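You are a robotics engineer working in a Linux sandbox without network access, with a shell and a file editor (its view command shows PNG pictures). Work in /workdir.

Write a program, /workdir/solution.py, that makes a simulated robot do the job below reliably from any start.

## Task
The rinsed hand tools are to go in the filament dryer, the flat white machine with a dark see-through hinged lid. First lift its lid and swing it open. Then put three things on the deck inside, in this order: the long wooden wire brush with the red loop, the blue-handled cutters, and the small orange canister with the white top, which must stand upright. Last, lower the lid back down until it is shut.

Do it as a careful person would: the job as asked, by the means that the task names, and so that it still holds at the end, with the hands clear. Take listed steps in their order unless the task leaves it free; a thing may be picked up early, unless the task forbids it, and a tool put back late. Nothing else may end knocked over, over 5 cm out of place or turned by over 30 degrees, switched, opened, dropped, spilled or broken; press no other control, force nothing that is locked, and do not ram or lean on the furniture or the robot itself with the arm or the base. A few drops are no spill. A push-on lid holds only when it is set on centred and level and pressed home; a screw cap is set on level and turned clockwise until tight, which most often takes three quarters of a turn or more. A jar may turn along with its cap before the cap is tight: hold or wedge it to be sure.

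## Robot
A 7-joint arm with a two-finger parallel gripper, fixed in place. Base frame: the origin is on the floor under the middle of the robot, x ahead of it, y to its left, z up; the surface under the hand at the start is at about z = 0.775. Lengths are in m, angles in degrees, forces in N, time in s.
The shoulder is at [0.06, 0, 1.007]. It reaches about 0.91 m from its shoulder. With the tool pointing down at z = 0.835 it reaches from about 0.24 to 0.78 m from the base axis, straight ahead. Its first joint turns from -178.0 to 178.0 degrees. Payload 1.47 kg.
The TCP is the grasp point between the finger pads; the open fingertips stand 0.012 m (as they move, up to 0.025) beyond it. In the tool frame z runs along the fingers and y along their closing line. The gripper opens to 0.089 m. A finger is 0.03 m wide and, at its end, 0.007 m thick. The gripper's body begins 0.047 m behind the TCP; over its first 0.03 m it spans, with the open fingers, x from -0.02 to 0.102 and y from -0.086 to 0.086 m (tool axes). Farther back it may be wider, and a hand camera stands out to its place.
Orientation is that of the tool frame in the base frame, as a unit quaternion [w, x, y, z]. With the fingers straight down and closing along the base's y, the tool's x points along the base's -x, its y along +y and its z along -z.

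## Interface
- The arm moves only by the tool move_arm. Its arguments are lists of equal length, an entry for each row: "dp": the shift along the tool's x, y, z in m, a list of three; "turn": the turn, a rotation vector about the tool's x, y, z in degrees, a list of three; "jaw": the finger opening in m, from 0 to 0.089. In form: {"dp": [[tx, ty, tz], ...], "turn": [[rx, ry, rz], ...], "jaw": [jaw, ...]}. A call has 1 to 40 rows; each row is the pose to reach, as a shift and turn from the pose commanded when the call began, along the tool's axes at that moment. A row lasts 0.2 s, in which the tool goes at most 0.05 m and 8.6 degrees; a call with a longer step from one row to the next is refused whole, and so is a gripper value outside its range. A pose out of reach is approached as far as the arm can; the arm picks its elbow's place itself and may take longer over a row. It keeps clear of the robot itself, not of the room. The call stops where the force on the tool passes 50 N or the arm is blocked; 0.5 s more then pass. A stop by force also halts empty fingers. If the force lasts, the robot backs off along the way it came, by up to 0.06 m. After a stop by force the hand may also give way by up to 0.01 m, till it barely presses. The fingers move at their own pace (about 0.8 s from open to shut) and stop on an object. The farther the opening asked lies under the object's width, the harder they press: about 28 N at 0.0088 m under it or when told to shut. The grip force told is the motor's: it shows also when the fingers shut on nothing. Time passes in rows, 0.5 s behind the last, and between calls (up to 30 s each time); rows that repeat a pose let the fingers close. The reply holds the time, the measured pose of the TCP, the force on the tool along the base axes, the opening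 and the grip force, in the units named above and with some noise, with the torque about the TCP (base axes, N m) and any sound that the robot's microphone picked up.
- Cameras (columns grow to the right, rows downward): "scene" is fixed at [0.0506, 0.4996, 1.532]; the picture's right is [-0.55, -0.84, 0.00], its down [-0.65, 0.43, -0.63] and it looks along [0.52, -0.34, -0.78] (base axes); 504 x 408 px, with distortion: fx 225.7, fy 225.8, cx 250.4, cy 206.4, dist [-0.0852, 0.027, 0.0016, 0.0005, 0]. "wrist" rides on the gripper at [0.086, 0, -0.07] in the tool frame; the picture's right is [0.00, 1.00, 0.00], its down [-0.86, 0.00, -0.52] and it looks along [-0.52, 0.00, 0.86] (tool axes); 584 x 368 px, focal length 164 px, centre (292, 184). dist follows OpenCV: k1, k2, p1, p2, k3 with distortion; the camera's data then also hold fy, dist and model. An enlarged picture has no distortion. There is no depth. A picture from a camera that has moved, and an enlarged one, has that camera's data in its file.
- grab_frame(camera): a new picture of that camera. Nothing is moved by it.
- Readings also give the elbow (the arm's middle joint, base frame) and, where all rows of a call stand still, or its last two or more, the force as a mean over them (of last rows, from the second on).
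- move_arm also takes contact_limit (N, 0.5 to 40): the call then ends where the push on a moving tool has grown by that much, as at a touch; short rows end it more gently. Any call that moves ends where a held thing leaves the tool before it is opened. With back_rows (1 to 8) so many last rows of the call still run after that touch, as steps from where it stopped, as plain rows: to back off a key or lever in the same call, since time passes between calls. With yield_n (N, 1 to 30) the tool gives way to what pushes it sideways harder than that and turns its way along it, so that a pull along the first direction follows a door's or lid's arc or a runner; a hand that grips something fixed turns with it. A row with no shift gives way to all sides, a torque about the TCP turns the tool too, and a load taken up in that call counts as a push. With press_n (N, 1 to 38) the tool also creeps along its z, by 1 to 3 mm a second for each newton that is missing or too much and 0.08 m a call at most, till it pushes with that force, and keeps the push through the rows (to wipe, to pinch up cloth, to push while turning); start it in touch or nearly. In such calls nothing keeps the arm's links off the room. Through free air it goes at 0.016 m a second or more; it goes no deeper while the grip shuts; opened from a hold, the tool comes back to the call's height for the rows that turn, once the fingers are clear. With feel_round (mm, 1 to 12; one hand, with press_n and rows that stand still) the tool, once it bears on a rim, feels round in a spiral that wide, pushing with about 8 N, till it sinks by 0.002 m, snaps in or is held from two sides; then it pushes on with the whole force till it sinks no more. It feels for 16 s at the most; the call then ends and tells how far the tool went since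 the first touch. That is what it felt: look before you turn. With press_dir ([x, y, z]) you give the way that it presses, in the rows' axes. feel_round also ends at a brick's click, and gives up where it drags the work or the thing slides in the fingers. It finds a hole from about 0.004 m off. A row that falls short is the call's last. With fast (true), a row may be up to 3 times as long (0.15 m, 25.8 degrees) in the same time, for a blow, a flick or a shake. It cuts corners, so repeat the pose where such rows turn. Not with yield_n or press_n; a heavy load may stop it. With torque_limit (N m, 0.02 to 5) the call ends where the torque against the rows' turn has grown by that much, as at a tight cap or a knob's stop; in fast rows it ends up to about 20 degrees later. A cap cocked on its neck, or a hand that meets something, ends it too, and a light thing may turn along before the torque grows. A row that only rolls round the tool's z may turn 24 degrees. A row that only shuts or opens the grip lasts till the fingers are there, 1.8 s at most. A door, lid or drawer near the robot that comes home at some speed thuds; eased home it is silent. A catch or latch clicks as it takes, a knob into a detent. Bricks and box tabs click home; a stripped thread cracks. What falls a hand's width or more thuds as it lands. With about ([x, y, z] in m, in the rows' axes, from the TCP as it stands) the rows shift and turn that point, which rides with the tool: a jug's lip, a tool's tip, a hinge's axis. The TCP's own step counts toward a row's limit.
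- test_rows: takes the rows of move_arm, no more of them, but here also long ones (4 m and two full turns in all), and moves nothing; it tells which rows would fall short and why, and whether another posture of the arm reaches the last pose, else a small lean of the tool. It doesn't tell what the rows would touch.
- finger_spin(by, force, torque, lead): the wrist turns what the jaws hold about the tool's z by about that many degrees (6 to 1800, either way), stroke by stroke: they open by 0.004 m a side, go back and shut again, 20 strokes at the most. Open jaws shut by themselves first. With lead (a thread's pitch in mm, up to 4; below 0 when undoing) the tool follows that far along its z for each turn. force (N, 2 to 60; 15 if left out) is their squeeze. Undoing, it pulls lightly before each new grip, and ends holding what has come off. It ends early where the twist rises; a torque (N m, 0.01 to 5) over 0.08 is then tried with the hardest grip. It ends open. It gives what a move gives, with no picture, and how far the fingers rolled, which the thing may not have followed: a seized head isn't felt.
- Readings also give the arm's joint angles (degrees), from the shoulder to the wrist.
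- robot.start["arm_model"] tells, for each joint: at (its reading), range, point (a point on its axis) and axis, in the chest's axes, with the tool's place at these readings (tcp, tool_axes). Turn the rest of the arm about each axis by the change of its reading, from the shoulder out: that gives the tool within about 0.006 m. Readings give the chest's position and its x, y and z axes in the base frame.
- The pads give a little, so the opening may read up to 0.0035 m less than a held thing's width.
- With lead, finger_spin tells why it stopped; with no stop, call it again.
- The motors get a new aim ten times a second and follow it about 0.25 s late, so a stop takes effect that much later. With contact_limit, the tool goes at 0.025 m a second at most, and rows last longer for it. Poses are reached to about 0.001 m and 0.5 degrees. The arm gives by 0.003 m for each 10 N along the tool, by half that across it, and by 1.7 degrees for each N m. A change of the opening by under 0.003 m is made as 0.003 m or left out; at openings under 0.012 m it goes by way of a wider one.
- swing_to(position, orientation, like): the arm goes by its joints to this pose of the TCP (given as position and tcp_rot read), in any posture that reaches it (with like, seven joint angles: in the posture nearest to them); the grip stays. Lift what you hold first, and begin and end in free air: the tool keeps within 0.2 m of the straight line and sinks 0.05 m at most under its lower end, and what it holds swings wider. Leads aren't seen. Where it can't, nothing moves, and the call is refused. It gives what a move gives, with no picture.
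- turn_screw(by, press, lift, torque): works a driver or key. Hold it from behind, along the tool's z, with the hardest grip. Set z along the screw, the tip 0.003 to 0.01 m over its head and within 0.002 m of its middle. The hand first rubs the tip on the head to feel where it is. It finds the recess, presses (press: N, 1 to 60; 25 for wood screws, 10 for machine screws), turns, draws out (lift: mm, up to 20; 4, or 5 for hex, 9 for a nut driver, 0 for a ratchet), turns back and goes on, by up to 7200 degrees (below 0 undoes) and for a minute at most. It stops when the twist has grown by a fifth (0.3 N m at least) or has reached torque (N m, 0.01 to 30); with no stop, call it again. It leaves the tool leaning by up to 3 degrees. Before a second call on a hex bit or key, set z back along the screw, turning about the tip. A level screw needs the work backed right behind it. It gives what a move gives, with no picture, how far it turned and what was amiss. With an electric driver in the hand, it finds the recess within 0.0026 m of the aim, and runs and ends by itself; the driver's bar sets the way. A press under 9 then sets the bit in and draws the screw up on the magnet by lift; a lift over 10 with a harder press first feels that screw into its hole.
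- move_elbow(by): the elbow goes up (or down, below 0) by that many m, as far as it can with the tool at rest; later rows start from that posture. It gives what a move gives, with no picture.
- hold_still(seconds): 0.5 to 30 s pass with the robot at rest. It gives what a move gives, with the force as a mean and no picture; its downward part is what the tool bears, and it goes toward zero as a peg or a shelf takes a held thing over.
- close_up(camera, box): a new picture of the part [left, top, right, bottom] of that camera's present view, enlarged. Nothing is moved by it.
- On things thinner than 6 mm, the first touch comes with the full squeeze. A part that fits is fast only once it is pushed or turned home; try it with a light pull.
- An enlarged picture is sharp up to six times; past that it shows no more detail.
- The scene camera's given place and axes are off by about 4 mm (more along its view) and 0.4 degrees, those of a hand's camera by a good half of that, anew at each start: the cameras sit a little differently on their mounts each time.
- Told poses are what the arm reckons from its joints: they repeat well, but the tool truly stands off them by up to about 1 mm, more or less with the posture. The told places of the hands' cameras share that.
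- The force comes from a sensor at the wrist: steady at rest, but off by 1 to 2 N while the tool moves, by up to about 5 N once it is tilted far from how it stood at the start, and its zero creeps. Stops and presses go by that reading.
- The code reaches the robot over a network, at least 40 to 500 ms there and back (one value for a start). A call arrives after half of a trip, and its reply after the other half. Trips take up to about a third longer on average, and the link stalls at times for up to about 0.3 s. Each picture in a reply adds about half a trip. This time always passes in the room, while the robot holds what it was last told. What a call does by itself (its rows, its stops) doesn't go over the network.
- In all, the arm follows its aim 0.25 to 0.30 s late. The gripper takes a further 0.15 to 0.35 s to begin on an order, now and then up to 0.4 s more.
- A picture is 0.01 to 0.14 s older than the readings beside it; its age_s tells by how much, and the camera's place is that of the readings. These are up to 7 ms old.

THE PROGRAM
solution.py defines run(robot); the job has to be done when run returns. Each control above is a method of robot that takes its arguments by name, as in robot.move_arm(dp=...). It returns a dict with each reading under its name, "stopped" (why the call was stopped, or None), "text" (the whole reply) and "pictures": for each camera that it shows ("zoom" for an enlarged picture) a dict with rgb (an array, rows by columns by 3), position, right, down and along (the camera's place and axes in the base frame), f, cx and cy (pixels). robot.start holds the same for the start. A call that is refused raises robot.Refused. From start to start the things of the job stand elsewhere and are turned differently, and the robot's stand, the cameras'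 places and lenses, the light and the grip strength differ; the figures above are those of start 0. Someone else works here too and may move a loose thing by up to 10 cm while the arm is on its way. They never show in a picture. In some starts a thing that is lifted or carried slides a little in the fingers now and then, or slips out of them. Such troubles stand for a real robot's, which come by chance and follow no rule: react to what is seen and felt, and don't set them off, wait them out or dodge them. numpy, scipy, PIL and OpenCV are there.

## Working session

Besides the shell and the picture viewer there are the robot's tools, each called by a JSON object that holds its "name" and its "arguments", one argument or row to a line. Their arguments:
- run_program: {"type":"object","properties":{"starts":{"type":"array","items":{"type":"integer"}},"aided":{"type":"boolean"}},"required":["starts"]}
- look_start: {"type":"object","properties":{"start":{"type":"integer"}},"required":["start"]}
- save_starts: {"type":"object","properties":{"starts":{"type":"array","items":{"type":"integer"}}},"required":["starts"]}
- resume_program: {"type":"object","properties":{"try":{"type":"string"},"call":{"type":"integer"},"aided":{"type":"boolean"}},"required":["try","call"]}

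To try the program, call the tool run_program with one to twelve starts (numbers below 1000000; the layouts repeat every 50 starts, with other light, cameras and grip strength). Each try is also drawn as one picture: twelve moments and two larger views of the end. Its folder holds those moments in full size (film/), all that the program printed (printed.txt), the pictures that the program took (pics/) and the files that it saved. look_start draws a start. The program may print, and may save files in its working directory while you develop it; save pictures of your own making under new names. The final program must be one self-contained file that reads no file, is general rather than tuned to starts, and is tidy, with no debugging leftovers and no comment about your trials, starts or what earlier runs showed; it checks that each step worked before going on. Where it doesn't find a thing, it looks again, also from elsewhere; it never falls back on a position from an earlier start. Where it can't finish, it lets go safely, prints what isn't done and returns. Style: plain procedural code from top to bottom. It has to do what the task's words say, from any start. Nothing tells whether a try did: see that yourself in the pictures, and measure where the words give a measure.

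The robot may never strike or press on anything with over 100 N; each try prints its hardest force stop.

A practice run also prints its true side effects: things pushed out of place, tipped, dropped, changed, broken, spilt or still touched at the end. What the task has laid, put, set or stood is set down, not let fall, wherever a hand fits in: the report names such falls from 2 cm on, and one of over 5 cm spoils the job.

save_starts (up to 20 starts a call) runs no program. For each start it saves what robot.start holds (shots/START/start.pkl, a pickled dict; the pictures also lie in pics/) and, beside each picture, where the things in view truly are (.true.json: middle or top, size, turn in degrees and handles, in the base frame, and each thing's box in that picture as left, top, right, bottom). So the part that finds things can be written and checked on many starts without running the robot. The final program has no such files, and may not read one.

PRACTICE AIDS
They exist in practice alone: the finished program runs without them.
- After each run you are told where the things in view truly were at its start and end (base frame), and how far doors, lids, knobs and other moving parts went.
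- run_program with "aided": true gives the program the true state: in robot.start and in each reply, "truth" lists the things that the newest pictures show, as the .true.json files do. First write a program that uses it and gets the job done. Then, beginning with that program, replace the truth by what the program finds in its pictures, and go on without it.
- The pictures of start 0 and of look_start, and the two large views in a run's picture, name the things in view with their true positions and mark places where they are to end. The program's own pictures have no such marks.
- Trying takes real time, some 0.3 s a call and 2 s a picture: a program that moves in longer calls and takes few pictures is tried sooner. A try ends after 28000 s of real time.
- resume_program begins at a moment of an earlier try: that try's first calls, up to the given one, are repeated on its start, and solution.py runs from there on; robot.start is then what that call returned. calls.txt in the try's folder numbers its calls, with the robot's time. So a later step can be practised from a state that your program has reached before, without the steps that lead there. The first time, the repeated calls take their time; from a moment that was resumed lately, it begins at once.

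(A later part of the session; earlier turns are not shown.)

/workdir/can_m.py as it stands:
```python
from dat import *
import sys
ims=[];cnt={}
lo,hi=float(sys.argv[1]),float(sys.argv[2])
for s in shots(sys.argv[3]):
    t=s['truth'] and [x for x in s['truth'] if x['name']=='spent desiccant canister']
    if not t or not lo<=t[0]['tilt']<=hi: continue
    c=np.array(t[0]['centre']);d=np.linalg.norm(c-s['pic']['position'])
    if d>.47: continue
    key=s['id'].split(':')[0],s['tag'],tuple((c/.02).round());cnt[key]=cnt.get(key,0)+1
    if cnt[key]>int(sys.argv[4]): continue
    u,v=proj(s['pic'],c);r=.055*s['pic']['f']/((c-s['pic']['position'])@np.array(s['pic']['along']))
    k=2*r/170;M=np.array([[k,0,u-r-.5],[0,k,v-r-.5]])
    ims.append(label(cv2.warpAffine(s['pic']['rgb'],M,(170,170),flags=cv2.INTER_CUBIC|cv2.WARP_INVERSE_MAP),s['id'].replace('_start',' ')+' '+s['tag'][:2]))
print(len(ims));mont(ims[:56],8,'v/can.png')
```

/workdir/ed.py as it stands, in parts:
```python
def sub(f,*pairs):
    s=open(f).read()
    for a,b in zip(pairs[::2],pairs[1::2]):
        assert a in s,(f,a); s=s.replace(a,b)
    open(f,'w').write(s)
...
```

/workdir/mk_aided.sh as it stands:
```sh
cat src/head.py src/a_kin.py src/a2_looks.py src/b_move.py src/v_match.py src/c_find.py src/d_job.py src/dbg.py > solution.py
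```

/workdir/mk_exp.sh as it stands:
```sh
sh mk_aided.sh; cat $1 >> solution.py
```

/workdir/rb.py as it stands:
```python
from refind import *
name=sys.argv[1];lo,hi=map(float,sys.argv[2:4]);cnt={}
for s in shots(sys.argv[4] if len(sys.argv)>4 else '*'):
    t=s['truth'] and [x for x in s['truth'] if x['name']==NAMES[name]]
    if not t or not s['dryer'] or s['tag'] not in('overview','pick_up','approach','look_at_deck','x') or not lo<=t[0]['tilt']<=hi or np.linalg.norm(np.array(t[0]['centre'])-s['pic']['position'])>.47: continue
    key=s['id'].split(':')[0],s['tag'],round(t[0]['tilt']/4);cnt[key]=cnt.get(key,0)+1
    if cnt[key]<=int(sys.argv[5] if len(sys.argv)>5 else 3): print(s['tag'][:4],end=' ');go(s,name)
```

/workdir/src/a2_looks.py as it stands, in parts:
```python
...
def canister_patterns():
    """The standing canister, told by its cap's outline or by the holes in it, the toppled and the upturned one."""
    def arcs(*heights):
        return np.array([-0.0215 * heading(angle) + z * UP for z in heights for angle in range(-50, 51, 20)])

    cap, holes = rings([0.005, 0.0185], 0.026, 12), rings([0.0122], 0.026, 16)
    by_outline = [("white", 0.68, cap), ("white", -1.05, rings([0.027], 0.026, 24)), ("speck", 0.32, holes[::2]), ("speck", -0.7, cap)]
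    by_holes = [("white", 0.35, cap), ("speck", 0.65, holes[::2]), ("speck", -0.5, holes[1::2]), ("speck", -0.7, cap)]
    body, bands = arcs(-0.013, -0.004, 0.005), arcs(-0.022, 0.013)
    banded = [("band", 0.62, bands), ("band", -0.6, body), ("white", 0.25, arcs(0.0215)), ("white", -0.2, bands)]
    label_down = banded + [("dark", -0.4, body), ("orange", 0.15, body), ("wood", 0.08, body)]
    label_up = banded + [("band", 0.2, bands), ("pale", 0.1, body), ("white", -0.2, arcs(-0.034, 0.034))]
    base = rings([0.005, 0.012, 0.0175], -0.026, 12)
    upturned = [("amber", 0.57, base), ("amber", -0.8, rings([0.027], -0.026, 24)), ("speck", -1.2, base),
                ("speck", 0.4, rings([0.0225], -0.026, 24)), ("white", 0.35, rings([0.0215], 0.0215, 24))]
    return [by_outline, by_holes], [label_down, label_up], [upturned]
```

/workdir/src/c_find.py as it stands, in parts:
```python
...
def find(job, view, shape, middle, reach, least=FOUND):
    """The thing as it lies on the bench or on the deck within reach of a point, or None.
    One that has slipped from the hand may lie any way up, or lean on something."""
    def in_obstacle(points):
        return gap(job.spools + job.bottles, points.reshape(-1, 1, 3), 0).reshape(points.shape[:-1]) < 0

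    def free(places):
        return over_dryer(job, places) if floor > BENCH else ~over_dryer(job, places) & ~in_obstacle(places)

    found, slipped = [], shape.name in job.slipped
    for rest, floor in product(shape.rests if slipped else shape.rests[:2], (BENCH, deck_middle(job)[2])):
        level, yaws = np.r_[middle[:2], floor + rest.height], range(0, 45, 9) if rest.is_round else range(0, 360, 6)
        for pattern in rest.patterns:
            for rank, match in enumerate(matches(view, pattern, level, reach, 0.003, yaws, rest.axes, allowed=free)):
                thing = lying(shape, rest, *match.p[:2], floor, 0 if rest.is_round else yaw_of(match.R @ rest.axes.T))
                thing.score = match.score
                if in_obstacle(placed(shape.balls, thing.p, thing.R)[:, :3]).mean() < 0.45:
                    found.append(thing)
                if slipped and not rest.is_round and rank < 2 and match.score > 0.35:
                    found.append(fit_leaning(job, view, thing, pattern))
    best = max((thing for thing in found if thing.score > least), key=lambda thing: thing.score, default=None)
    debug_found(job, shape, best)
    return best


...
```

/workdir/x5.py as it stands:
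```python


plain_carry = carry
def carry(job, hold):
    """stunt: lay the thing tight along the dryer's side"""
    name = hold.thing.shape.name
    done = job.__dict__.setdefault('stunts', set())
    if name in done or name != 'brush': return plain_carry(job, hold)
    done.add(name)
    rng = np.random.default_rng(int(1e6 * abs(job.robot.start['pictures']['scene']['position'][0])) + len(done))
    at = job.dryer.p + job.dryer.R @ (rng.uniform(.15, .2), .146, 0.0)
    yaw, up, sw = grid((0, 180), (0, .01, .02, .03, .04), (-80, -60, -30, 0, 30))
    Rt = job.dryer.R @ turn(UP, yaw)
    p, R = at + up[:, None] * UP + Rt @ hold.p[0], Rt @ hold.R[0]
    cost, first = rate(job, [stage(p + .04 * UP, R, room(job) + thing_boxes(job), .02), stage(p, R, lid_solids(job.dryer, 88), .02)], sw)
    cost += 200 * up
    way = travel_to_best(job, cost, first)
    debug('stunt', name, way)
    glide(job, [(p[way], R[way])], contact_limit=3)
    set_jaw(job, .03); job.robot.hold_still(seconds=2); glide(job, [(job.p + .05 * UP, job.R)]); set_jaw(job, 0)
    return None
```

{"name": "run_program", "arguments": {
  "starts": [130,103,111,136],
  "aided": true
}}

```text
start 130: the program ran to its end; ended at 484 s after 260 calls; force stops 0; side effects: none; picture: runs/028_start130/film.png
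truly, at the start (base frame, m): filament dryer lid middle [0.339, -0.466, 0.888], turned to -0.0 degrees (shut 0.0, open 100.0); brass brush middle [0.825, -0.268, 0.788], turned -45.0 degrees; flush cutters middle [0.708, -0.409, 0.78], turned -88.0 degrees; spent desiccant canister middle [0.562, -0.303, 0.801], turned 81.0 degrees
truly, at the end (base frame, m): filament dryer lid middle [0.339, -0.466, 0.888], turned to -0.0 degrees (shut 0.0, open 100.0); spent desiccant canister middle [0.343, -0.526, 0.852], turned -132.0 degrees; filament dryer middle [0.35, -0.477, 0.808], turned 45.0 degrees; filament dryer heat dial middle [0.423, -0.6, 0.824], turned to 0.0 degrees (shut 0.0, open 120.0); filament dryer power switch middle [0.386, -0.646, 0.822], turned to -0.0 degrees (shut 0.0, open 44.0); filament dryer cord middle [0.179, -0.372, 0.79]; filament dryer plug middle [0.283, -0.269, 0.83], turned -51.0 degrees; empty spool middle [0.082, -0.625, 0.836], turned -35.0 degrees; winder take up turntable middle [0.082, -0.625, 0.8], turned to -0.0 degrees (shut 0.0, open 360.0); untrimmed phone stand middle [0.46, -0.7, 0.815], turned 45.0 degrees; spool winder crank middle [0.129, -0.836, 0.894], turned to -0.0 degrees (shut 0.0, open 360.0); purple filament spool middle [0.304, -0.806, 0.808], turned -45.0 degrees
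truly, parts that move: filament dryer lid turns from 0 (shut) to 100 (open) degrees: -0 at the start, -0 to 89.2 on the way, -0 at the end; filament dryer heat dial turns from 0 (shut) to 120 (open) degrees: 0 at the start, 0 to 0 on the way, 0 at the end; filament dryer power switch turns from 0 (shut) to 44 (open) degrees: -0 at the start, -0 to -0 on the way, -0 at the end; winder take up turntable turns from 0 (shut) to 360 (open) degrees: -0 at the start, -0 to -0 on the way, -0 at the end; spool winder crank turns from 0 (shut) to 360 (open) degrees: -0 at the start, -0 to -0 on the way, -0 at the end; flush cutters handle turns from 0 (shut) to 19 (open) degrees: -0 at the start, -0 to -0 on the way, -0 at the end; filament dryer start button slides from 0 (shut) to 4 (open) mm: -0 at the start, -0 to -0 on the way, -0 at the end; winder supply turntable turns from 0 (shut) to 360 (open) degrees: 0 at the start, 0 to 0 on the way, 0 at the end
Done: the three things are in the dryer and its lid is shut.

start 103: the program ran to its end; ended at 536 s after 285 calls; force stops 0; side effects: none; picture: runs/028_start103/film.png
truly, at the start (base frame, m): filament dryer lid middle [0.537, 0.268, 0.888], turned to -0.0 degrees (shut 0.0, open 100.0); brass brush middle [0.339, 0.755, 0.788], turned 45.0 degrees; flush cutters middle [0.409, 0.442, 0.78], turned -153.0 degrees; spent desiccant canister middle [0.485, 0.609, 0.801], turned -38.0 degrees
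truly, at the end (base frame, m): filament dryer lid middle [0.537, 0.269, 0.888], turned to -0.0 degrees (shut 0.0, open 100.0); brass brush middle [0.538, 0.269, 0.837], turned 179.0 degrees; spent desiccant canister middle [0.495, 0.323, 0.852], turned 30.0 degrees; filament dryer middle [0.548, 0.279, 0.808], turned 135.0 degrees; filament dryer heat dial middle [0.671, 0.352, 0.824], turned to 0.0 degrees (shut 0.0, open 120.0); filament dryer plug middle [0.339, 0.212, 0.83], turned 39.0 degrees; filament dryer power switch middle [0.717, 0.315, 0.822], turned to -0.0 degrees (shut 0.0, open 44.0); filament dryer cord middle [0.443, 0.108, 0.79]; isopropyl bottle cap middle [0.163, 0.463, 0.928], turned 136.0 degrees; untrimmed phone stand middle [0.771, 0.389, 0.815], turned 135.0 degrees
truly, parts that move: filament dryer lid turns from 0 (shut) to 100 (open) degrees: -0 at the start, -0 to 89.4 on the way, -0 at the end; winder take up turntable turns from 0 (shut) to 360 (open) degrees: -0 at the start, -0 to -0 on the way, -0 at the end; spool winder crank turns from 0 (shut) to 360 (open) degrees: -0 at the start, -0 to -0 on the way, -0 at the end; filament dryer heat dial turns from 0 (shut) to 120 (open) degrees: 0 at the start, 0 to 0 on the way, 0 at the end; filament dryer power switch turns from 0 (shut) to 44 (open) degrees: -0 at the start, -0 to -0 on the way, -0 at the end; flush cutters handle turns from 0 (shut) to 19 (open) degrees: -0 at the start, -0 to -0 on the way, -0 at the end; filament dryer start button slides from 0 (shut) to 4 (open) mm: -0 at the start, -0 to -0 on the way, -0 at the end
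Done: the three things are in the dryer and its lid is shut.

start 111: the program ran to its end; ended at 368 s after 196 calls; force stops 0; side effects: spent desiccant canister was let fall 4 cm into its place; picture: runs/028_start111/film.png
truly, at the start (base frame, m): filament dryer lid middle [0.466, 0.268, 0.888], turned to -0.0 degrees (shut 0.0, open 100.0); brass brush middle [0.269, 0.755, 0.788], turned 45.0 degrees; flush cutters middle [0.253, 0.534, 0.78], turned 169.0 degrees; spent desiccant canister middle [0.455, 0.544, 0.801], turned 55.0 degrees
truly, at the end (base frame, m): filament dryer lid middle [0.335, 0.135, 0.971], turned to 87.8 degrees (shut 0.0, open 100.0); brass brush middle [0.459, 0.263, 0.84], turned -179.0 degrees; filament dryer deck top [0.464, 0.265, 0.829], turned 135.0 degrees; flush cutters middle [0.502, 0.249, 0.834], turned 148.0 degrees; spent desiccant canister middle [0.273, 0.529, 0.801], turned -178.0 degrees; isopropyl bottle cap middle [0.093, 0.463, 0.928], turned 136.0 degrees; isopropyl bottle middle [0.093, 0.463, 0.854], turned 136.0 degrees; filament dryer middle [0.478, 0.279, 0.81], turned 135.0 degrees; red filament spool middle [0.139, 0.742, 0.808], turned 33.0 degrees; grey filament spool middle [0.006, 0.591, 0.808], turned 35.0 degrees; flush cutters handle middle [0.555, 0.237, 0.833], turned to -0.0 degrees (shut 0.0, open 19.0)
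truly, parts that move: filament dryer lid turns from 0 (shut) to 100 (open) degrees: -0 at the start, -0 to 89.2 on the way, 87.8 at the end; winder take up turntable turns from 0 (shut) to 360 (open) degrees: -0 at the start, -0 to -0 on the way, -0 at the end; spool winder crank turns from 0 (shut) to 360 (open) degrees: -0 at the start, -0 to -0 on the way, -0 at the end; filament dryer heat dial turns from 0 (shut) to 120 (open) degrees: 0 at the start, 0 to 0 on the way, 0 at the end; filament dryer power switch turns from 0 (shut) to 44 (open) degrees: -0 at the start, -0 to -0 on the way, -0 at the end; flush cutters handle turns from 0 (shut) to 19 (open) degrees: -0 at the start, -0 to -0 on the way, -0 at the end; filament dryer start button slides from 0 (shut) to 4 (open) mm: -0 at the start, -0 to -0 on the way, -0 at the end
Not done (the canister could not be brought to the deck): canister not laid, lid not shut

start 136: the program ran to its end; ended at 543 s after 296 calls; force stops 0; side effects: none; picture: runs/028_start136/film.png
truly, at the start (base frame, m): filament dryer lid middle [0.502, 0.304, 0.888], turned to -0.0 degrees (shut 0.0, open 100.0); brass brush middle [0.304, 0.79, 0.788], turned 45.0 degrees; flush cutters middle [0.572, 0.628, 0.78], turned -107.0 degrees; spent desiccant canister middle [0.407, 0.514, 0.801], turned -25.0 degrees; isopropyl bottle cap middle [0.128, 0.498, 0.928], turned 136.0 degrees; isopropyl bottle middle [0.128, 0.498, 0.854], turned 136.0 degrees
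truly, at the end (base frame, m): filament dryer lid middle [0.502, 0.304, 0.888], turned to -0.0 degrees (shut 0.0, open 100.0); spent desiccant canister middle [0.442, 0.295, 0.852], turned -46.0 degrees; filament dryer middle [0.512, 0.314, 0.808], turned 135.0 degrees; filament dryer start button middle [0.537, 0.478, 0.819], slid to -0.0 (shut 0.0, open 0.004); filament dryer heat dial middle [0.635, 0.387, 0.824], turned to 0.0 degrees (shut 0.0, open 120.0); filament dryer plug middle [0.304, 0.247, 0.83], turned 39.0 degrees; filament dryer power switch middle [0.682, 0.35, 0.822], turned to -0.0 degrees (shut 0.0, open 44.0); filament dryer cord middle [0.408, 0.143, 0.79]; isopropyl bottle cap middle [0.128, 0.498, 0.928], turned 136.0 degrees; untrimmed phone stand middle [0.735, 0.424, 0.815], turned 135.0 degrees
truly, parts that move: filament dryer lid turns from 0 (shut) to 100 (open) degrees: -0 at the start, -0 to 89.3 on the way, -0 at the end; filament dryer start button slides from 0 (shut) to 4 (open) mm: -0 at the start, -0 to -0 on the way, -0 at the end; filament dryer heat dial turns from 0 (shut) to 120 (open) degrees: 0 at the start, 0 to 0 on the way, 0 at the end; filament dryer power switch turns from 0 (shut) to 44 (open) degrees: -0 at the start, -0 to -0 on the way, -0 at the end; winder take up turntable turns from 0 (shut) to 360 (open) degrees: -0 at the start, -0 to -0 on the way, -0 at the end; spool winder crank turns from 0 (shut) to 360 (open) degrees: -0 at the start, -0 to -0 on the way, -0 at the end; flush cutters handle turns from 0 (shut) to 19 (open) degrees: -0 at the start, -0 to -0 on the way, -0 at the end
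Done: the three things are in the dryer and its lid is shut.
```

```bash
cd /workdir && sh lg.sh 028
```

```text
== runs/028_start103 Done: the three things are in the dryer and its lid is shut.
| H | bru 2,0,20,-10,0,-30,-40 c6.0 w14 drawn14 low3 | bru 0,0,30,0,0,0,-20 c0.6 w16 low4 off4 wall30 | cut 0,0,10,0,0,0,-20 c3.0 w12 low-2 off2 wall16 | can 2,180,-30,0,0,0,-20 c6.4 w43 low3 stunt 1 no way to pick inf no way to pick inf no way to pick inf drag 154 [0.    0.045 0.   ] 251.1 #132 touched [-0.0004 -0.0003  0.0 254.2 #133 dragged | p [0.3582, 0.5022,  no way to pick inf no way to pick inf no way to pick inf drag 136 [0.0225 0.039  0.    ] 289.9 #146 touched [0.0001 0.     0.0216 293.0 #147 dragged | p [0.3794, 0.5315,  | can 0,180,-30,0,0,0,-80 c7.7 w44 low2 stunt 2 | can 8,0,-30,0,0,0,0 c6.3 w44 NOTCARRIED#193 z0.8823 left | can 0,180,-30,0,0,0,0 c6.2 | can 11,0,-30,0,0,0,0 c6.2 w44 low0 | can 0,0,-10,0,0,0,-60 c2.3 w41 low-1 off5 wall26 | H lid1.0 lid1.0
== runs/028_start111 Not done (the canister could not be brought to the deck): ca
| H | bru 2,0,20,-5,0,0,-60 c4.5 w26 drawn24 low0 | bru 0,0,30,-5,0,0,-40 c0.8 w16 low0 off1 wall29 | cut 0,180,-10,0,0,0,-20 c1.2 w12 low14 off2 wall22 | can 14,0,-30,0,0,0,-20 c6.3 w44 NOTCARRIED#111 z0.8564 left | can 0,0,-30,0,0,0,-20 c6.3 w44 low3 stunt 1 no way to pick inf no way to pick inf no way to pick inf drag 136 [ 0.0435 -0.0116  0.    ] 271.9 #150 touched [0.0001 0.0002 0.021  274.9 #151 dragged | p [0.2548, 0.5301,  | can 0,180,-30,0,0,0,0 c7.1 w44 FAILED#165 z0.8823 left no way to pick inf no way to pick inf no way to pick inf no way to pick inf no way to pick inf no way to pick inf no way to pick inf no way to pick inf no way to pick inf no way to pick inf no way to pick inf no way to pick inf no way to pick inf no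 way to pick inf
== runs/028_start130 Done: the three things are in the dryer and its lid is shut.
| H | cut 0,0,10,0,0,0,-40 c5.9 w0 FAILED#39 z0.8022 | bru 2,0,30,-10,0,0,-60 c5.4 w14 drawn14 low1 | bru 0,0,30,-10,0,0,-60 c1.4 w16 low-1 off4 wall31 | cut 0,0,30,0,0,0,0 c1.8 w12 low1 off3 wall21 | can 4,0,-30,0,0,0,0 c6.5 w44 low3 stunt 1 | can 0,180,-30,0,0,0,-20 c6.3 w44 low0 stunt 2 | can 0,0,-30,0,0,0,0 c6.2 w44 low0 | can 0,0,-20,0,0,0,-40 c2.4 w41 low-4 off1 wall42 | H lid1.0 lid-0.1
== runs/028_start136 Done: the three things are in the dryer and its lid is shut.
| H | bru 2,0,40,-10,0,0,-80 c5.3 w14 drawn14 low0 | bru 0,0,30,-10,0,0,-80 c1.6 w16 low0 off3 wall29 | cut 3,0,30,5,0,0,-60 c3.5 w12 low-1 off3 wall23 | can 13,0,-30,0,0,0,0 c6.4 w44 low2 stunt 1 | can 0,180,-30,0,0,0,-40 c6.1 w44 low3 stunt 2 | can 1,180,-30,0,0,0,0 c6.1 | can 11,0,-30,0,0,0,0 c6.1 | can 10,0,-30,0,0,0,0 c6.1 | can 12,0,-30,0,0,0,0 c6.1 w44 low0 | can 0,0,-30,0,0,0,-40 c1.4 w44 low0 off2 wall53 | H lid1.0 lid-0.4
```

```bash
cd /workdir && for s in 136 103; do awk '/^stunt 2/{f=1} f' runs/028_start$s/log.txt | grep -E "^shot|canister" | cut -c1-170 | head -32; echo; done; python3 can_m.py 150 180 '02[58]*' 3
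```

```text
shot 20 overview #163
   canister none | true [ 0.141   0.2469 -0.026 ] tilt 180
shot 21 zoom #164
   canister none | true [ 0.141   0.2469 -0.026 ] tilt 180
shot 22 overview #167
   canister 0.62 rest 2 at [ 0.1398  0.2473 -0.026 ] yaw 0 | true [ 0.141   0.2469 -0.026 ] tilt 180 ERR 1mm 0deg
shot 23 zoom #168
   canister 0.68 rest 2 at [ 0.1406  0.248  -0.026 ] yaw 0 | true [ 0.141   0.2469 -0.026 ] tilt 180 ERR 1mm 0deg
shot 24 overview #170
   canister none | true [ 0.141   0.2469 -0.026 ] tilt 180
shot 25 zoom #171
   canister 0.65 rest 2 at [ 0.1411  0.2481 -0.026 ] yaw 0 | true [ 0.141   0.2469 -0.026 ] tilt 180 ERR 1mm 0deg
shot 26 overview #173
   canister 0.69 rest 2 at [ 0.1385  0.245  -0.026 ] yaw 0 | true [ 0.141   0.2469 -0.026 ] tilt 180 ERR 3mm 0deg
shot 27 zoom #174
   canister none | true [ 0.141   0.2469 -0.026 ] tilt 180
shot 28 overview #177
   canister none | true [ 0.141   0.2469 -0.026 ] tilt 180
shot 29 zoom #178
   canister none | true [ 0.141   0.2469 -0.026 ] tilt 180
shot 30 overview #180
   canister 0.83 rest 2 at [ 0.1405  0.2457 -0.026 ] yaw 0 | true [ 0.141   0.2469 -0.026 ] tilt 180 ERR 1mm 0deg
pick canister [  1. 180. -30.   0.   0.   0.   0.] [ 66.7188  12.7613   0.     122.5088 -45.2707  35.0688 -89.6859] 0.08 6.051667045408977
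shot 31 sight #183
   canister none | true [ 0.141   0.2469 -0.026 ] tilt 180
shot 32 zoom #184
   canister none | true [ 0.141   0.2469 -0.026 ] tilt 180
shot 33 overview #187
   canister none | true [ 0.141   0.2469 -0.026 ] tilt 180
shot 34 zoom #188
   canister 0.61 rest 2 at [ 0.1408  0.247  -0.026 ] yaw 0 | true [ 0.141   0.2469 -0.026 ] tilt 180 ERR 0mm 0deg
shot 35 overview #190

shot 27 overview #179
   canister none | true [ 0.1356  0.2551 -0.026 ] tilt 180
shot 28 zoom #180
   canister none | true [ 0.1356  0.2551 -0.026 ] tilt 180
shot 29 overview #182
   canister 0.67 rest 2 at [ 0.1369  0.2541 -0.026 ] yaw 0 | true [ 0.1356  0.2551 -0.026 ] tilt 180 ERR 2mm 0deg
shot 30 zoom #183
   canister 0.74 rest 2 at [ 0.1376  0.2546 -0.026 ] yaw 0 | true [ 0.1356  0.2551 -0.026 ] tilt 180 ERR 2mm 0deg
pick canister [  8.   0. -30.   0.   0.   0.   0.] [ 63.5848  40.9813   0.      72.9705 -15.5565  91.9642 -29.3506] 0.08 6.283438126450705
shot 31 sight #185
   canister 0.74 rest 2 at [ 0.1357  0.2534 -0.026 ] yaw 0 | true [ 0.1356  0.2551 -0.026 ] tilt 180 ERR 2mm 0deg
shot 32 overview #198
   canister none | true [ 0.1709  0.2593 -0.026 ] tilt 180
shot 33 zoom #199
   canister 0.63 rest 2 at [ 0.1688  0.2594 -0.026 ] yaw 0 | true [ 0.1709  0.2593 -0.026 ] tilt 180 ERR 2mm 0deg
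shot 34 overview #201
   canister 0.65 rest 2 at [ 0.1683  0.258  -0.026 ] yaw 0 | true [ 0.1709  0.2593 -0.026 ] tilt 180 ERR 3mm 0deg
shot 35 zoom #202
   canister 0.64 rest 2 at [ 0.1693  0.2577 -0.026 ] yaw 0 | true [ 0.1709  0.2593 -0.026 ] tilt 180 ERR 2mm 0deg
shot 36 overview #205
   canister none | true [ 0.1709  0.2593 -0.026 ] tilt 180
shot 37 zoom #206
   canister 0.62 rest 2 at [ 0.1705  0.2594 -0.026 ] yaw 0 | true [ 0.1709  0.2593 -0.026 ] tilt 180 ERR 0mm 0deg
shot 38 overview #208
   canister 0.76 rest 2 at [ 0.1713  0.2603 -0.026 ] yaw 0 | true [ 0.1709  0.2593 -0.026 ] tilt 180 ERR 1mm 0deg
pick canister [  0. 180. -30.   0.   0.   0.   0.] [ 63.7365  18.7137   0.     113.4251 -42.2499  41.8386 -85.586 ] 0.08 6.175719773087357
shot 39 sight #211
   canister none | true [ 0.0811  0.2345 -0.026 ] tilt 180
shot 40 zoom #212
   canister none | true [ 0.0811  0.2345 -0.026 ] tilt 180
shot 41 overview #215
   canister 0.71 rest 2 at [ 0.0794  0.2344 -0.026 ] yaw 0 | true [ 0.0811  0.2345 -0.026 ] tilt 180 ERR 2mm 0deg

46
```

View /workdir/v/can.png

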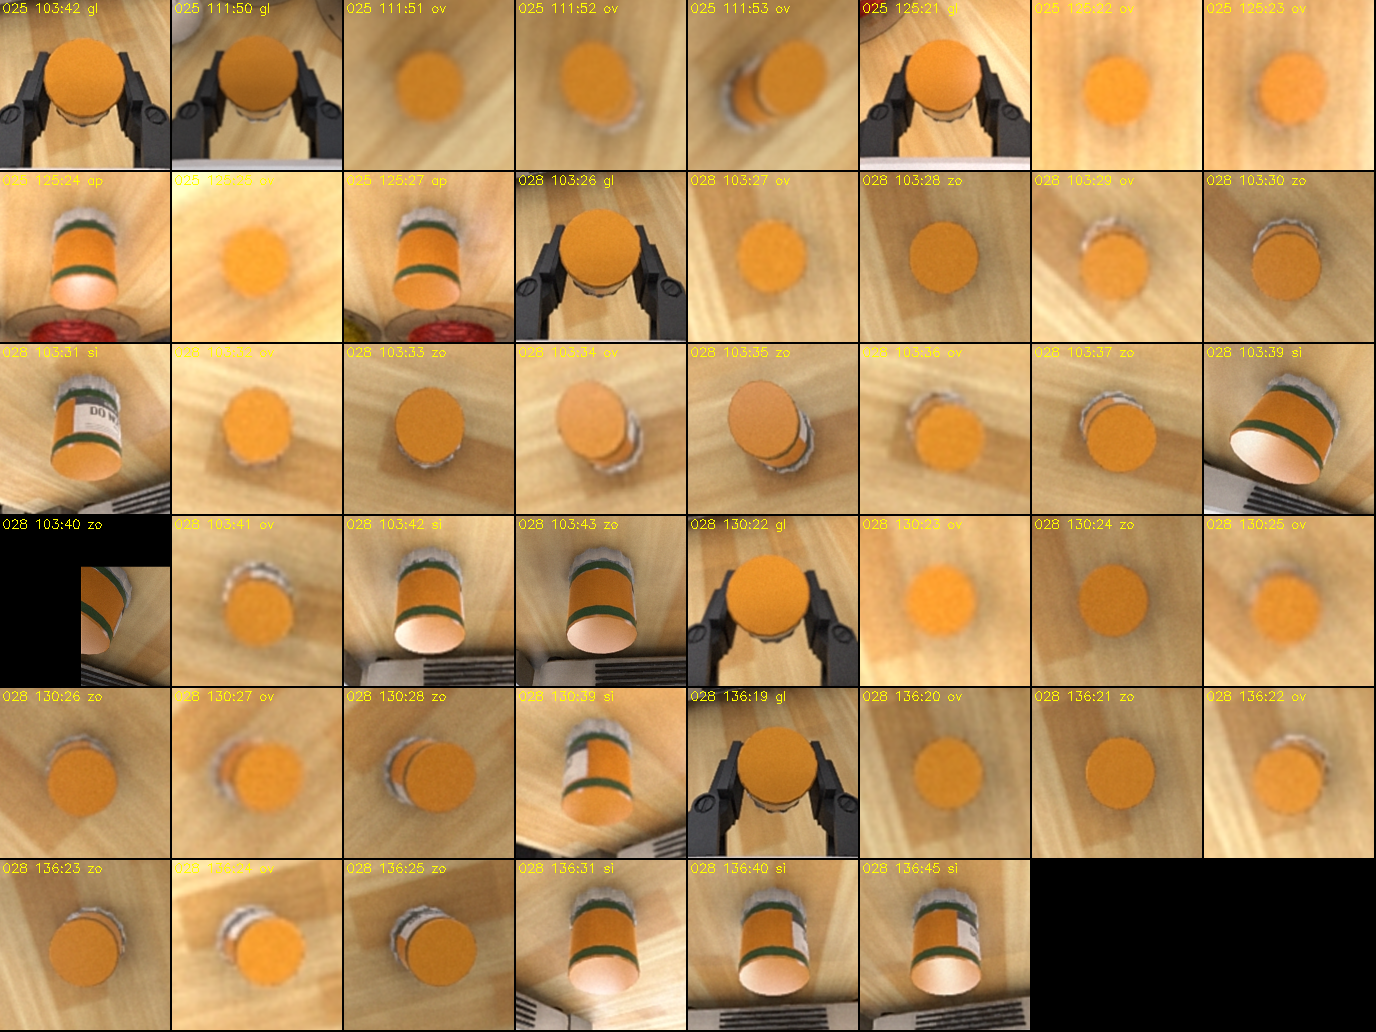

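```bash
cd /workdir && python3 - <<'E'
from ed import *
sub('src/a2_looks.py','[label_down, label_up], [upturned]','[label_down, label_up], [upturned, label_down, label_up]')
sub('src/c_find.py','range(0, 45, 9) if rest.is_round else range(0, 360, 6)','range(0, 360, 27 if rest.is_round else 6)')
sub('rb.py',"'look_at_deck','x'","'look_at_deck','sight','zoom'")
E
sh mk_aided.sh; python3 rb.py canister 150 180 '028*' 3 | cut -c1-190 >/tmp/a &  python3 rb.py canister 60 120 '028*' 3 | cut -c1-190 > /tmp/b; wait; cat /tmp/a /tmp/b | sed 's/at \[.*true//'
```

```text
over 103:27  0.56 rest 2  [ 0.1356  0.2551 -0.026 ] tilt 180 ERR 1mm 0deg || 0:0.35 1:0.29 2:0.56 0.6s
zoom 103:28  0.57 rest 2  [ 0.1356  0.2551 -0.026 ] tilt 180 ERR 2mm 0deg || 0:0.42 1:0.28 2:0.57 0.6s
over 103:29  0.67 rest 2  [ 0.1356  0.2551 -0.026 ] tilt 180 ERR 1mm 0deg || 0:0.37 1:0.33 2:0.67 0.6s
zoom 103:30  0.74 rest 2  [ 0.1356  0.2551 -0.026 ] tilt 180 ERR 2mm 0deg || 0:0.47 1:0.33 2:0.74 0.6s
sigh 103:31  0.92 rest 2  [ 0.1356  0.2551 -0.026 ] tilt 180 ERR 3mm 0deg || 0:0.37 1:0.45 2:0.92 0.7s
over 103:32  0.54 rest 2  [ 0.1709  0.2593 -0.026 ] tilt 180 ERR 3mm 0deg || 0:0.35 1:0.31 2:0.54 0.6s
zoom 103:33  0.63 rest 2  [ 0.1709  0.2593 -0.026 ] tilt 180 ERR 2mm 0deg || 0:0.41 1:0.30 2:0.63 0.6s
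sigh 103:39  0.83 rest 2  [ 0.0811  0.2345 -0.026 ] tilt 180 ERR 4mm 0deg || 0:0.35 1:0.38 2:0.83 0.7s
sigh 103:42  0.80 rest 2  [ 0.0811  0.2345 -0.026 ] tilt 180 ERR 3mm 0deg || 0:0.31 1:0.41 2:0.80 0.8s
over 130:23  0.61 rest 2  [ 0.1186  0.2596 -0.026 ] tilt 180 ERR 4mm 0deg || 0:0.41 1:0.33 2:0.61 0.7s
zoom 130:24  0.55 rest 2  [ 0.1186  0.2596 -0.026 ] tilt 180 ERR 3mm 0deg || 0:0.39 1:0.33 2:0.55 0.6s
over 130:25  0.67 rest 2  [ 0.1186  0.2596 -0.026 ] tilt 180 ERR 5mm 0deg || 0:0.37 1:0.33 2:0.67 0.7s
zoom 130:26  0.65 rest 2  [ 0.1186  0.2596 -0.026 ] tilt 180 ERR 5mm 0deg || 0:0.39 1:0.33 2:0.65 0.6s
over 130:27  0.57 rest 2  [ 0.1186  0.2596 -0.026 ] tilt 180 ERR 6mm 0deg || 0:0.41 1:0.33 2:0.57 0.7s
zoom 130:28  0.61 rest 2  [ 0.1186  0.2596 -0.026 ] tilt 180 ERR 1mm 0deg || 0:0.35 1:0.31 2:0.61 0.6s
sigh 130:39  0.88 rest 2  [ 0.1186  0.2596 -0.026 ] tilt 180 ERR 4mm 0deg || 0:0.36 1:0.41 2:0.88 0.7s
over 136:20  0.45 rest 2  [ 0.141   0.2469 -0.026 ] tilt 180 ERR 4mm 0deg || 0:0.36 1:0.29 2:0.45 0.7s
zoom 136:21  0.54 rest 2  [ 0.141   0.2469 -0.026 ] tilt 180 ERR 2mm 0deg || 0:0.42 1:0.30 2:0.54 0.7s
over 136:22  0.62 rest 2  [ 0.141   0.2469 -0.026 ] tilt 180 ERR 3mm 0deg || 0:0.38 1:0.33 2:0.62 0.7s
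zoom 136:23  0.68 rest 2  [ 0.141   0.2469 -0.026 ] tilt 180 ERR 3mm 0deg || 0:0.45 1:0.33 2:0.68 0.7s
over 136:24  0.57 rest 2  [ 0.141   0.2469 -0.026 ] tilt 180 ERR 2mm 0deg || 0:0.40 1:0.27 2:0.57 0.7s
zoom 136:25  0.63 rest 2  [ 0.141   0.2469 -0.026 ] tilt 180 ERR 1mm 0deg || 0:0.35 1:0.32 2:0.63 0.7s
sigh 136:31  0.76 rest 2  [ 0.141   0.2469 -0.026 ] tilt 180 ERR 1mm 0deg || 0:0.35 1:0.42 2:0.76 0.8s
sigh 136:40  0.82 rest 2  [ 0.141   0.2469 -0.026 ] tilt 180 ERR 1mm 0deg || 0:0.37 1:0.36 2:0.82 0.7s
sigh 136:45  0.83 rest 2  [ 0.141   0.2469 -0.026 ] tilt 180 ERR 0mm 0deg || 0:0.29 1:0.37 2:0.83 0.8s
over 103:16  0.97 rest 1  [ 0.1356  0.2565 -0.03  ] tilt 88 ERR 3mm 120deg || 0:0.51 1:0.97 2:0.34 0.7s
over 103:17  0.96 rest 1  [ 0.1356  0.2565 -0.03  ] tilt 88 ERR 3mm 120deg || 0:0.56 1:0.96 2:0.32 0.7s
over 103:18  0.95 rest 1  [ 0.1356  0.2565 -0.03  ] tilt 88 ERR 3mm 119deg || 0:0.54 1:0.95 2:0.32 0.7s
sigh 103:25  0.84 rest 1  [ 0.1765  0.3004 -0.03  ] tilt 88 ERR 2mm 125deg || 0:0.35 1:0.84 2:0.41 0.5s
sigh 103:46  0.80 rest 1  [ 0.1363  0.2544 -0.03  ] tilt 88 ERR 3mm -63deg || 0:0.60 1:0.80 2:0.69 0.6s
over 111:19  0.74 rest 1  [ 0.1549  0.3749 -0.03  ] tilt 88 ERR 2mm -18deg || 0:0.48 1:0.74 2:0.43 0.5s
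over 111:20  0.69 rest 1  [ 0.1549  0.3749 -0.03  ] tilt 88 ERR 1mm -17deg || 0:0.46 1:0.69 2:0.43 0.6s
zoom 111:21  1.16 rest 1  [ 0.1549  0.3749 -0.03  ] tilt 88 ERR 2mm -15deg || 0:0.64 1:1.16 2:0.44 0.6s
over 111:22  0.72 rest 1  [ 0.1549  0.3749 -0.03  ] tilt 88 ERR 2mm -15deg || 0:0.46 1:0.72 2:0.44 0.6s
zoom 111:25  1.15 rest 1  [ 0.1776  0.3371 -0.03  ] tilt 88 ERR 2mm -14deg || 0:0.54 1:1.15 2:0.29 0.6s
sigh 111:26  0.51 rest 1  [ 0.1776  0.3371 -0.03  ] tilt 88 ERR 1mm -15deg || 0:0.48 1:0.51 2:0.33 0.6s
zoom 111:27  0.89 rest 1  [ 0.1776  0.3371 -0.03  ] tilt 88 ERR 1mm -15deg || 0:0.34 1:0.89 2:0.46 0.6s
over 130:19  0.59 rest 1  [ 0.1179  0.2589 -0.03  ] tilt 88 ERR 2mm 118deg || 0:0.39 1:0.59 2:0.34 0.7s
zoom 130:20  1.13 rest 1  [ 0.1179  0.2589 -0.03  ] tilt 88 ERR 1mm 120deg || 0:0.52 1:1.13 2:0.32 0.8s
sigh 130:21  0.88 rest 1  [ 0.1179  0.2589 -0.03  ] tilt 88 ERR 2mm 119deg || 0:0.42 1:0.88 2:0.46 0.7s
over 130:41  0.67 rest 1  [ 0.1164  0.2533 -0.03  ] tilt 88 ERR 2mm -60deg || 0:0.36 1:0.67 2:0.31 0.8s
zoom 130:42  1.11 rest 1  [ 0.1164  0.2533 -0.03  ] tilt 88 ERR 1mm -61deg || 0:0.47 1:1.11 2:0.36 0.8s
sigh 130:43  0.61 rest 0  [ 0.1164  0.2533 -0.03  ] tilt 88 ERR 27mm 0deg || 0:0.61 1:0.61 2:0.58 0.8s
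zoom 130:44  0.89 rest 1  [ 0.1164  0.2533 -0.03  ] tilt 88 ERR 4mm -60deg || 0:0.59 1:0.89 2:0.60 0.7s
over 136:17  0.96 rest 1  [ 0.1431  0.2461 -0.03  ] tilt 88 ERR 2mm -150deg || 0:0.39 1:0.96 2:0.32 0.8s
sigh 136:18  0.87 rest 1  [ 0.1431  0.2461 -0.03  ] tilt 88 ERR 2mm -151deg || 0:0.39 1:0.87 2:0.39 0.9s
over 136:57  1.02 rest 1  [ 0.1424  0.244  -0.03  ] tilt 88 ERR 3mm 30deg || 0:0.42 1:1.02 2:0.44 0.9s
sigh 136:58  0.61 rest 1  [ 0.1424  0.244  -0.03  ] tilt 88 ERR 5mm 17deg || 0:0.55 1:0.61 2:0.54 0.8s
zoom 136:59  0.66 rest 1  [ 0.1424  0.244  -0.03  ] tilt 88 ERR 1mm 28deg || 0:0.57 1:0.66 2:0.59 0.7s
```

```bash
cd /workdir && sh mk_exp.sh x5.py; python3 -c "import solution"; rm -rf src_028; cp -r src src_028
```

```text
(no output)
```

{"name": "run_program", "arguments": {
  "starts": [128,105,119,182],
  "aided": true
}}

```text
start 128: the program ran to its end; ended at 528 s after 202 calls; force stops 0; side effects: brass brush tipped; picture: runs/029_start128/film.png
truly, at the start (base frame, m): filament dryer lid middle [0.42, -0.54, 0.888], turned to -0.0 degrees (shut 0.0, open 100.0); brass brush middle [0.623, -0.056, 0.788], turned 0.0 degrees; flush cutters middle [0.738, -0.249, 0.78], turned 9.0 degrees; spent desiccant canister middle [0.456, -0.215, 0.801], turned -73.0 degrees; isopropyl bottle cap middle [0.293, -0.138, 0.928], turned 91.0 degrees; filament dryer plug middle [0.24, -0.44, 0.83], turned -6.0 degrees; isopropyl bottle middle [0.293, -0.138, 0.854], turned 91.0 degrees
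truly, at the end (base frame, m): filament dryer lid middle [0.257, -0.539, 0.973], turned to 76.4 degrees (shut 0.0, open 100.0); brass brush middle [0.441, -0.397, 0.79], turned -84.0 degrees; filament dryer deck top [0.415, -0.54, 0.826], turned 90.0 degrees; flush cutters middle [0.738, -0.249, 0.78], turned 9.0 degrees; spent desiccant canister middle [0.456, -0.215, 0.801], turned -73.0 degrees; isopropyl bottle cap middle [0.293, -0.138, 0.928], turned 91.0 degrees; filament dryer plug middle [0.24, -0.44, 0.83], turned -6.0 degrees; filament dryer start button middle [0.569, -0.442, 0.819], slid to -0.0 (shut 0.0, open 0.004); filament dryer middle [0.435, -0.54, 0.808], turned 90.0 degrees; isopropyl bottle middle [0.293, -0.138, 0.854], turned 91.0 degrees; filament dryer heat dial middle [0.573, -0.575, 0.824], turned to 0.0 degrees (shut 0.0, open 120.0); flush cutters handle middle [0.69, -0.274, 0.78], turned to -0.0 degrees (shut 0.0, open 19.0)
truly, parts that move: filament dryer lid turns from 0 (shut) to 100 (open) degrees: -0 at the start, -0 to 89.5 on the way, 76.4 at the end; filament dryer heat dial turns from 0 (shut) to 120 (open) degrees: 0 at the start, 0 to 0 on the way, 0 at the end; filament dryer power switch turns from 0 (shut) to 44 (open) degrees: -0 at the start, -0 to -0 on the way, -0 at the end; flush cutters handle turns from 0 (shut) to 19 (open) degrees: -0 at the start, -0 to -0 on the way, -0 at the end; filament dryer start button slides from 0 (shut) to 4 (open) mm: -0 at the start, -0 to -0 on the way, -0 at the end; spool winder crank turns from 0 (shut) to 360 (open) degrees: -0 at the start, -0 to -0 on the way, -0 at the end; winder take up turntable turns from 0 (shut) to 360 (open) degrees: -0 at the start, -0 to -0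 on the way, -0 at the end
Not done (the brush could not be brought to the deck): brush not laid, cutters not laid, canister not laid, lid not shut

start 105: the program ran to its end; ended at 326 s after 164 calls; force stops 0; side effects: none; picture: runs/029_start105/film.png
truly, at the start (base frame, m): filament dryer lid middle [0.502, 0.233, 0.888], turned to -0.0 degrees (shut 0.0, open 100.0); brass brush middle [0.304, 0.719, 0.788], turned 45.0 degrees; flush cutters middle [0.311, 0.48, 0.78], turned -40.0 degrees; spent desiccant canister middle [0.533, 0.537, 0.801], turned 158.0 degrees
truly, at the end (base frame, m): filament dryer lid middle [0.502, 0.233, 0.888], turned to -0.0 degrees (shut 0.0, open 100.0); filament dryer middle [0.512, 0.243, 0.808], turned 135.0 degrees; filament dryer heat dial middle [0.635, 0.316, 0.824], turned to 0.0 degrees (shut 0.0, open 120.0); filament dryer power switch middle [0.682, 0.28, 0.822], turned to -0.0 degrees (shut 0.0, open 44.0); filament dryer plug middle [0.304, 0.177, 0.83], turned 39.0 degrees; untrimmed phone stand middle [0.735, 0.353, 0.815], turned 135.0 degrees; filament dryer cord middle [0.408, 0.073, 0.79]; isopropyl bottle cap middle [0.128, 0.428, 0.928], turned 136.0 degrees
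truly, parts that move: filament dryer lid turns from 0 (shut) to 100 (open) degrees: -0 at the start, -0 to 89.1 on the way, -0 at the end; winder take up turntable turns from 0 (shut) to 360 (open) degrees: -0 at the start, -0 to -0 on the way, -0 at the end; spool winder crank turns from 0 (shut) to 360 (open) degrees: -0 at the start, -0 to -0 on the way, -0 at the end; filament dryer heat dial turns from 0 (shut) to 120 (open) degrees: 0 at the start, 0 to 0 on the way, 0 at the end; filament dryer power switch turns from 0 (shut) to 44 (open) degrees: -0 at the start, -0 to -0 on the way, -0 at the end; flush cutters handle turns from 0 (shut) to 19 (open) degrees: -0 at the start, -0 to -0 on the way, -0 at the end; filament dryer start button slides from 0 (shut) to 4 (open) mm: -0 at the start, -0 to -0 on the way, -0 at the end
Done: the three things are in the dryer and its lid is shut.

start 119: the program ran to its end; ended at 545 s after 246 calls; force stops 0; side effects: none; picture: runs/029_start119/film.png
truly, at the start (base frame, m): filament dryer lid middle [0.47, -0.14, 0.888], turned to -0.0 degrees (shut 0.0, open 100.0); brass brush middle [0.673, 0.344, 0.788], turned 0.0 degrees; flush cutters middle [0.389, 0.126, 0.78], turned -114.0 degrees; spent desiccant canister middle [0.799, 0.057, 0.801], turned 71.0 degrees
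truly, at the end (base frame, m): filament dryer lid middle [0.47, -0.14, 0.888], turned to -0.0 degrees (shut 0.0, open 100.0); brass brush middle [0.472, -0.139, 0.837], turned 135.0 degrees; flush cutters middle [0.45, -0.103, 0.832], turned -74.0 degrees; flush cutters handle middle [0.42, -0.059, 0.832], turned to -0.0 degrees (shut 0.0, open 19.0); filament dryer middle [0.485, -0.14, 0.808], turned 90.0 degrees; filament dryer heat dial middle [0.623, -0.175, 0.824], turned to 0.0 degrees (shut 0.0, open 120.0); filament dryer power switch middle [0.63, -0.234, 0.822], turned to -0.0 degrees (shut 0.0, open 44.0); filament dryer plug middle [0.29, -0.04, 0.83], turned -6.0 degrees; untrimmed phone stand middle [0.72, -0.22, 0.815], turned 90.0 degrees; filament dryer cord middle [0.29, -0.187, 0.79]; empty spool middle [0.4, -0.434, 0.836], turned 10.0 degrees
truly, parts that move: filament dryer lid turns from 0 (shut) to 100 (open) degrees: -0 at the start, -0 to 89.2 on the way, -0 at the end; filament dryer heat dial turns from 0 (shut) to 120 (open) degrees: 0 at the start, 0 to 0 on the way, 0 at the end; filament dryer power switch turns from 0 (shut) to 44 (open) degrees: -0 at the start, -0 to -0 on the way, -0 at the end; winder take up turntable turns from 0 (shut) to 360 (open) degrees: -0 at the start, -0 to -0 on the way, -0 at the end; spool winder crank turns from 0 (shut) to 360 (open) degrees: -0 at the start, -0 to -0 on the way, -0 at the end; flush cutters handle turns from 0 (shut) to 19 (open) degrees: -0 at the start, -0 to -0 on the way, -0 at the end; filament dryer start button slides from 0 (shut) to 4 (open) mm: -0 at the start, -0 to -0 on the way, -0 at the end; winder supply turntable turns from 0 (shut) to 360 (open) degrees: 0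 at the start, 0 to 0 on the way, 0 at the end
Done: the three things are in the dryer and its lid is shut.

start 182: the program ran to its end; ended at 493 s after 239 calls; force stops 0; side effects: none; picture: runs/029_start182/film.png
truly, at the start (base frame, m): filament dryer lid middle [0.466, 0.268, 0.888], turned to -0.0 degrees (shut 0.0, open 100.0); brass brush middle [0.269, 0.755, 0.788], turned 45.0 degrees; flush cutters middle [0.364, 0.529, 0.78], turned -152.0 degrees; spent desiccant canister middle [0.376, 0.644, 0.801], turned -152.0 degrees
truly, at the end (base frame, m): filament dryer lid middle [0.467, 0.269, 0.888], turned to -0.0 degrees (shut 0.0, open 100.0); brass brush middle [0.46, 0.276, 0.837], turned 179.0 degrees; spent desiccant canister middle [0.405, 0.278, 0.852], turned 102.0 degrees; filament dryer middle [0.477, 0.279, 0.808], turned 135.0 degrees; filament dryer heat dial middle [0.6, 0.352, 0.824], turned to 0.0 degrees (shut 0.0, open 120.0); filament dryer power switch middle [0.646, 0.315, 0.822], turned to -0.0 degrees (shut 0.0, open 44.0); filament dryer plug middle [0.269, 0.212, 0.83], turned 39.0 degrees; untrimmed phone stand middle [0.7, 0.389, 0.815], turned 135.0 degrees; filament dryer cord middle [0.372, 0.108, 0.79]; isopropyl bottle cap middle [0.093, 0.463, 0.928], turned 136.0 degrees
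truly, parts that move: filament dryer lid turns from 0 (shut) to 100 (open) degrees: -0 at the start, -0 to 89.4 on the way, -0 at the end; filament dryer heat dial turns from 0 (shut) to 120 (open) degrees: 0 at the start, 0 to 0 on the way, 0 at the end; winder take up turntable turns from 0 (shut) to 360 (open) degrees: -0 at the start, -0 to -0 on the way, -0 at the end; spool winder crank turns from 0 (shut) to 360 (open) degrees: -0 at the start, -0 to -0 on the way, -0 at the end; filament dryer power switch turns from 0 (shut) to 44 (open) degrees: -0 at the start, -0 to -0 on the way, -0 at the end; flush cutters handle turns from 0 (shut) to 19 (open) degrees: -0 at the start, -0 to -0 on the way, -0 at the end; filament dryer start button slides from 0 (shut) to 4 (open) mm: -0 at the start, -0 to -0 on the way, -0 at the end
Done: the three things are in the dryer and its lid is shut.
```

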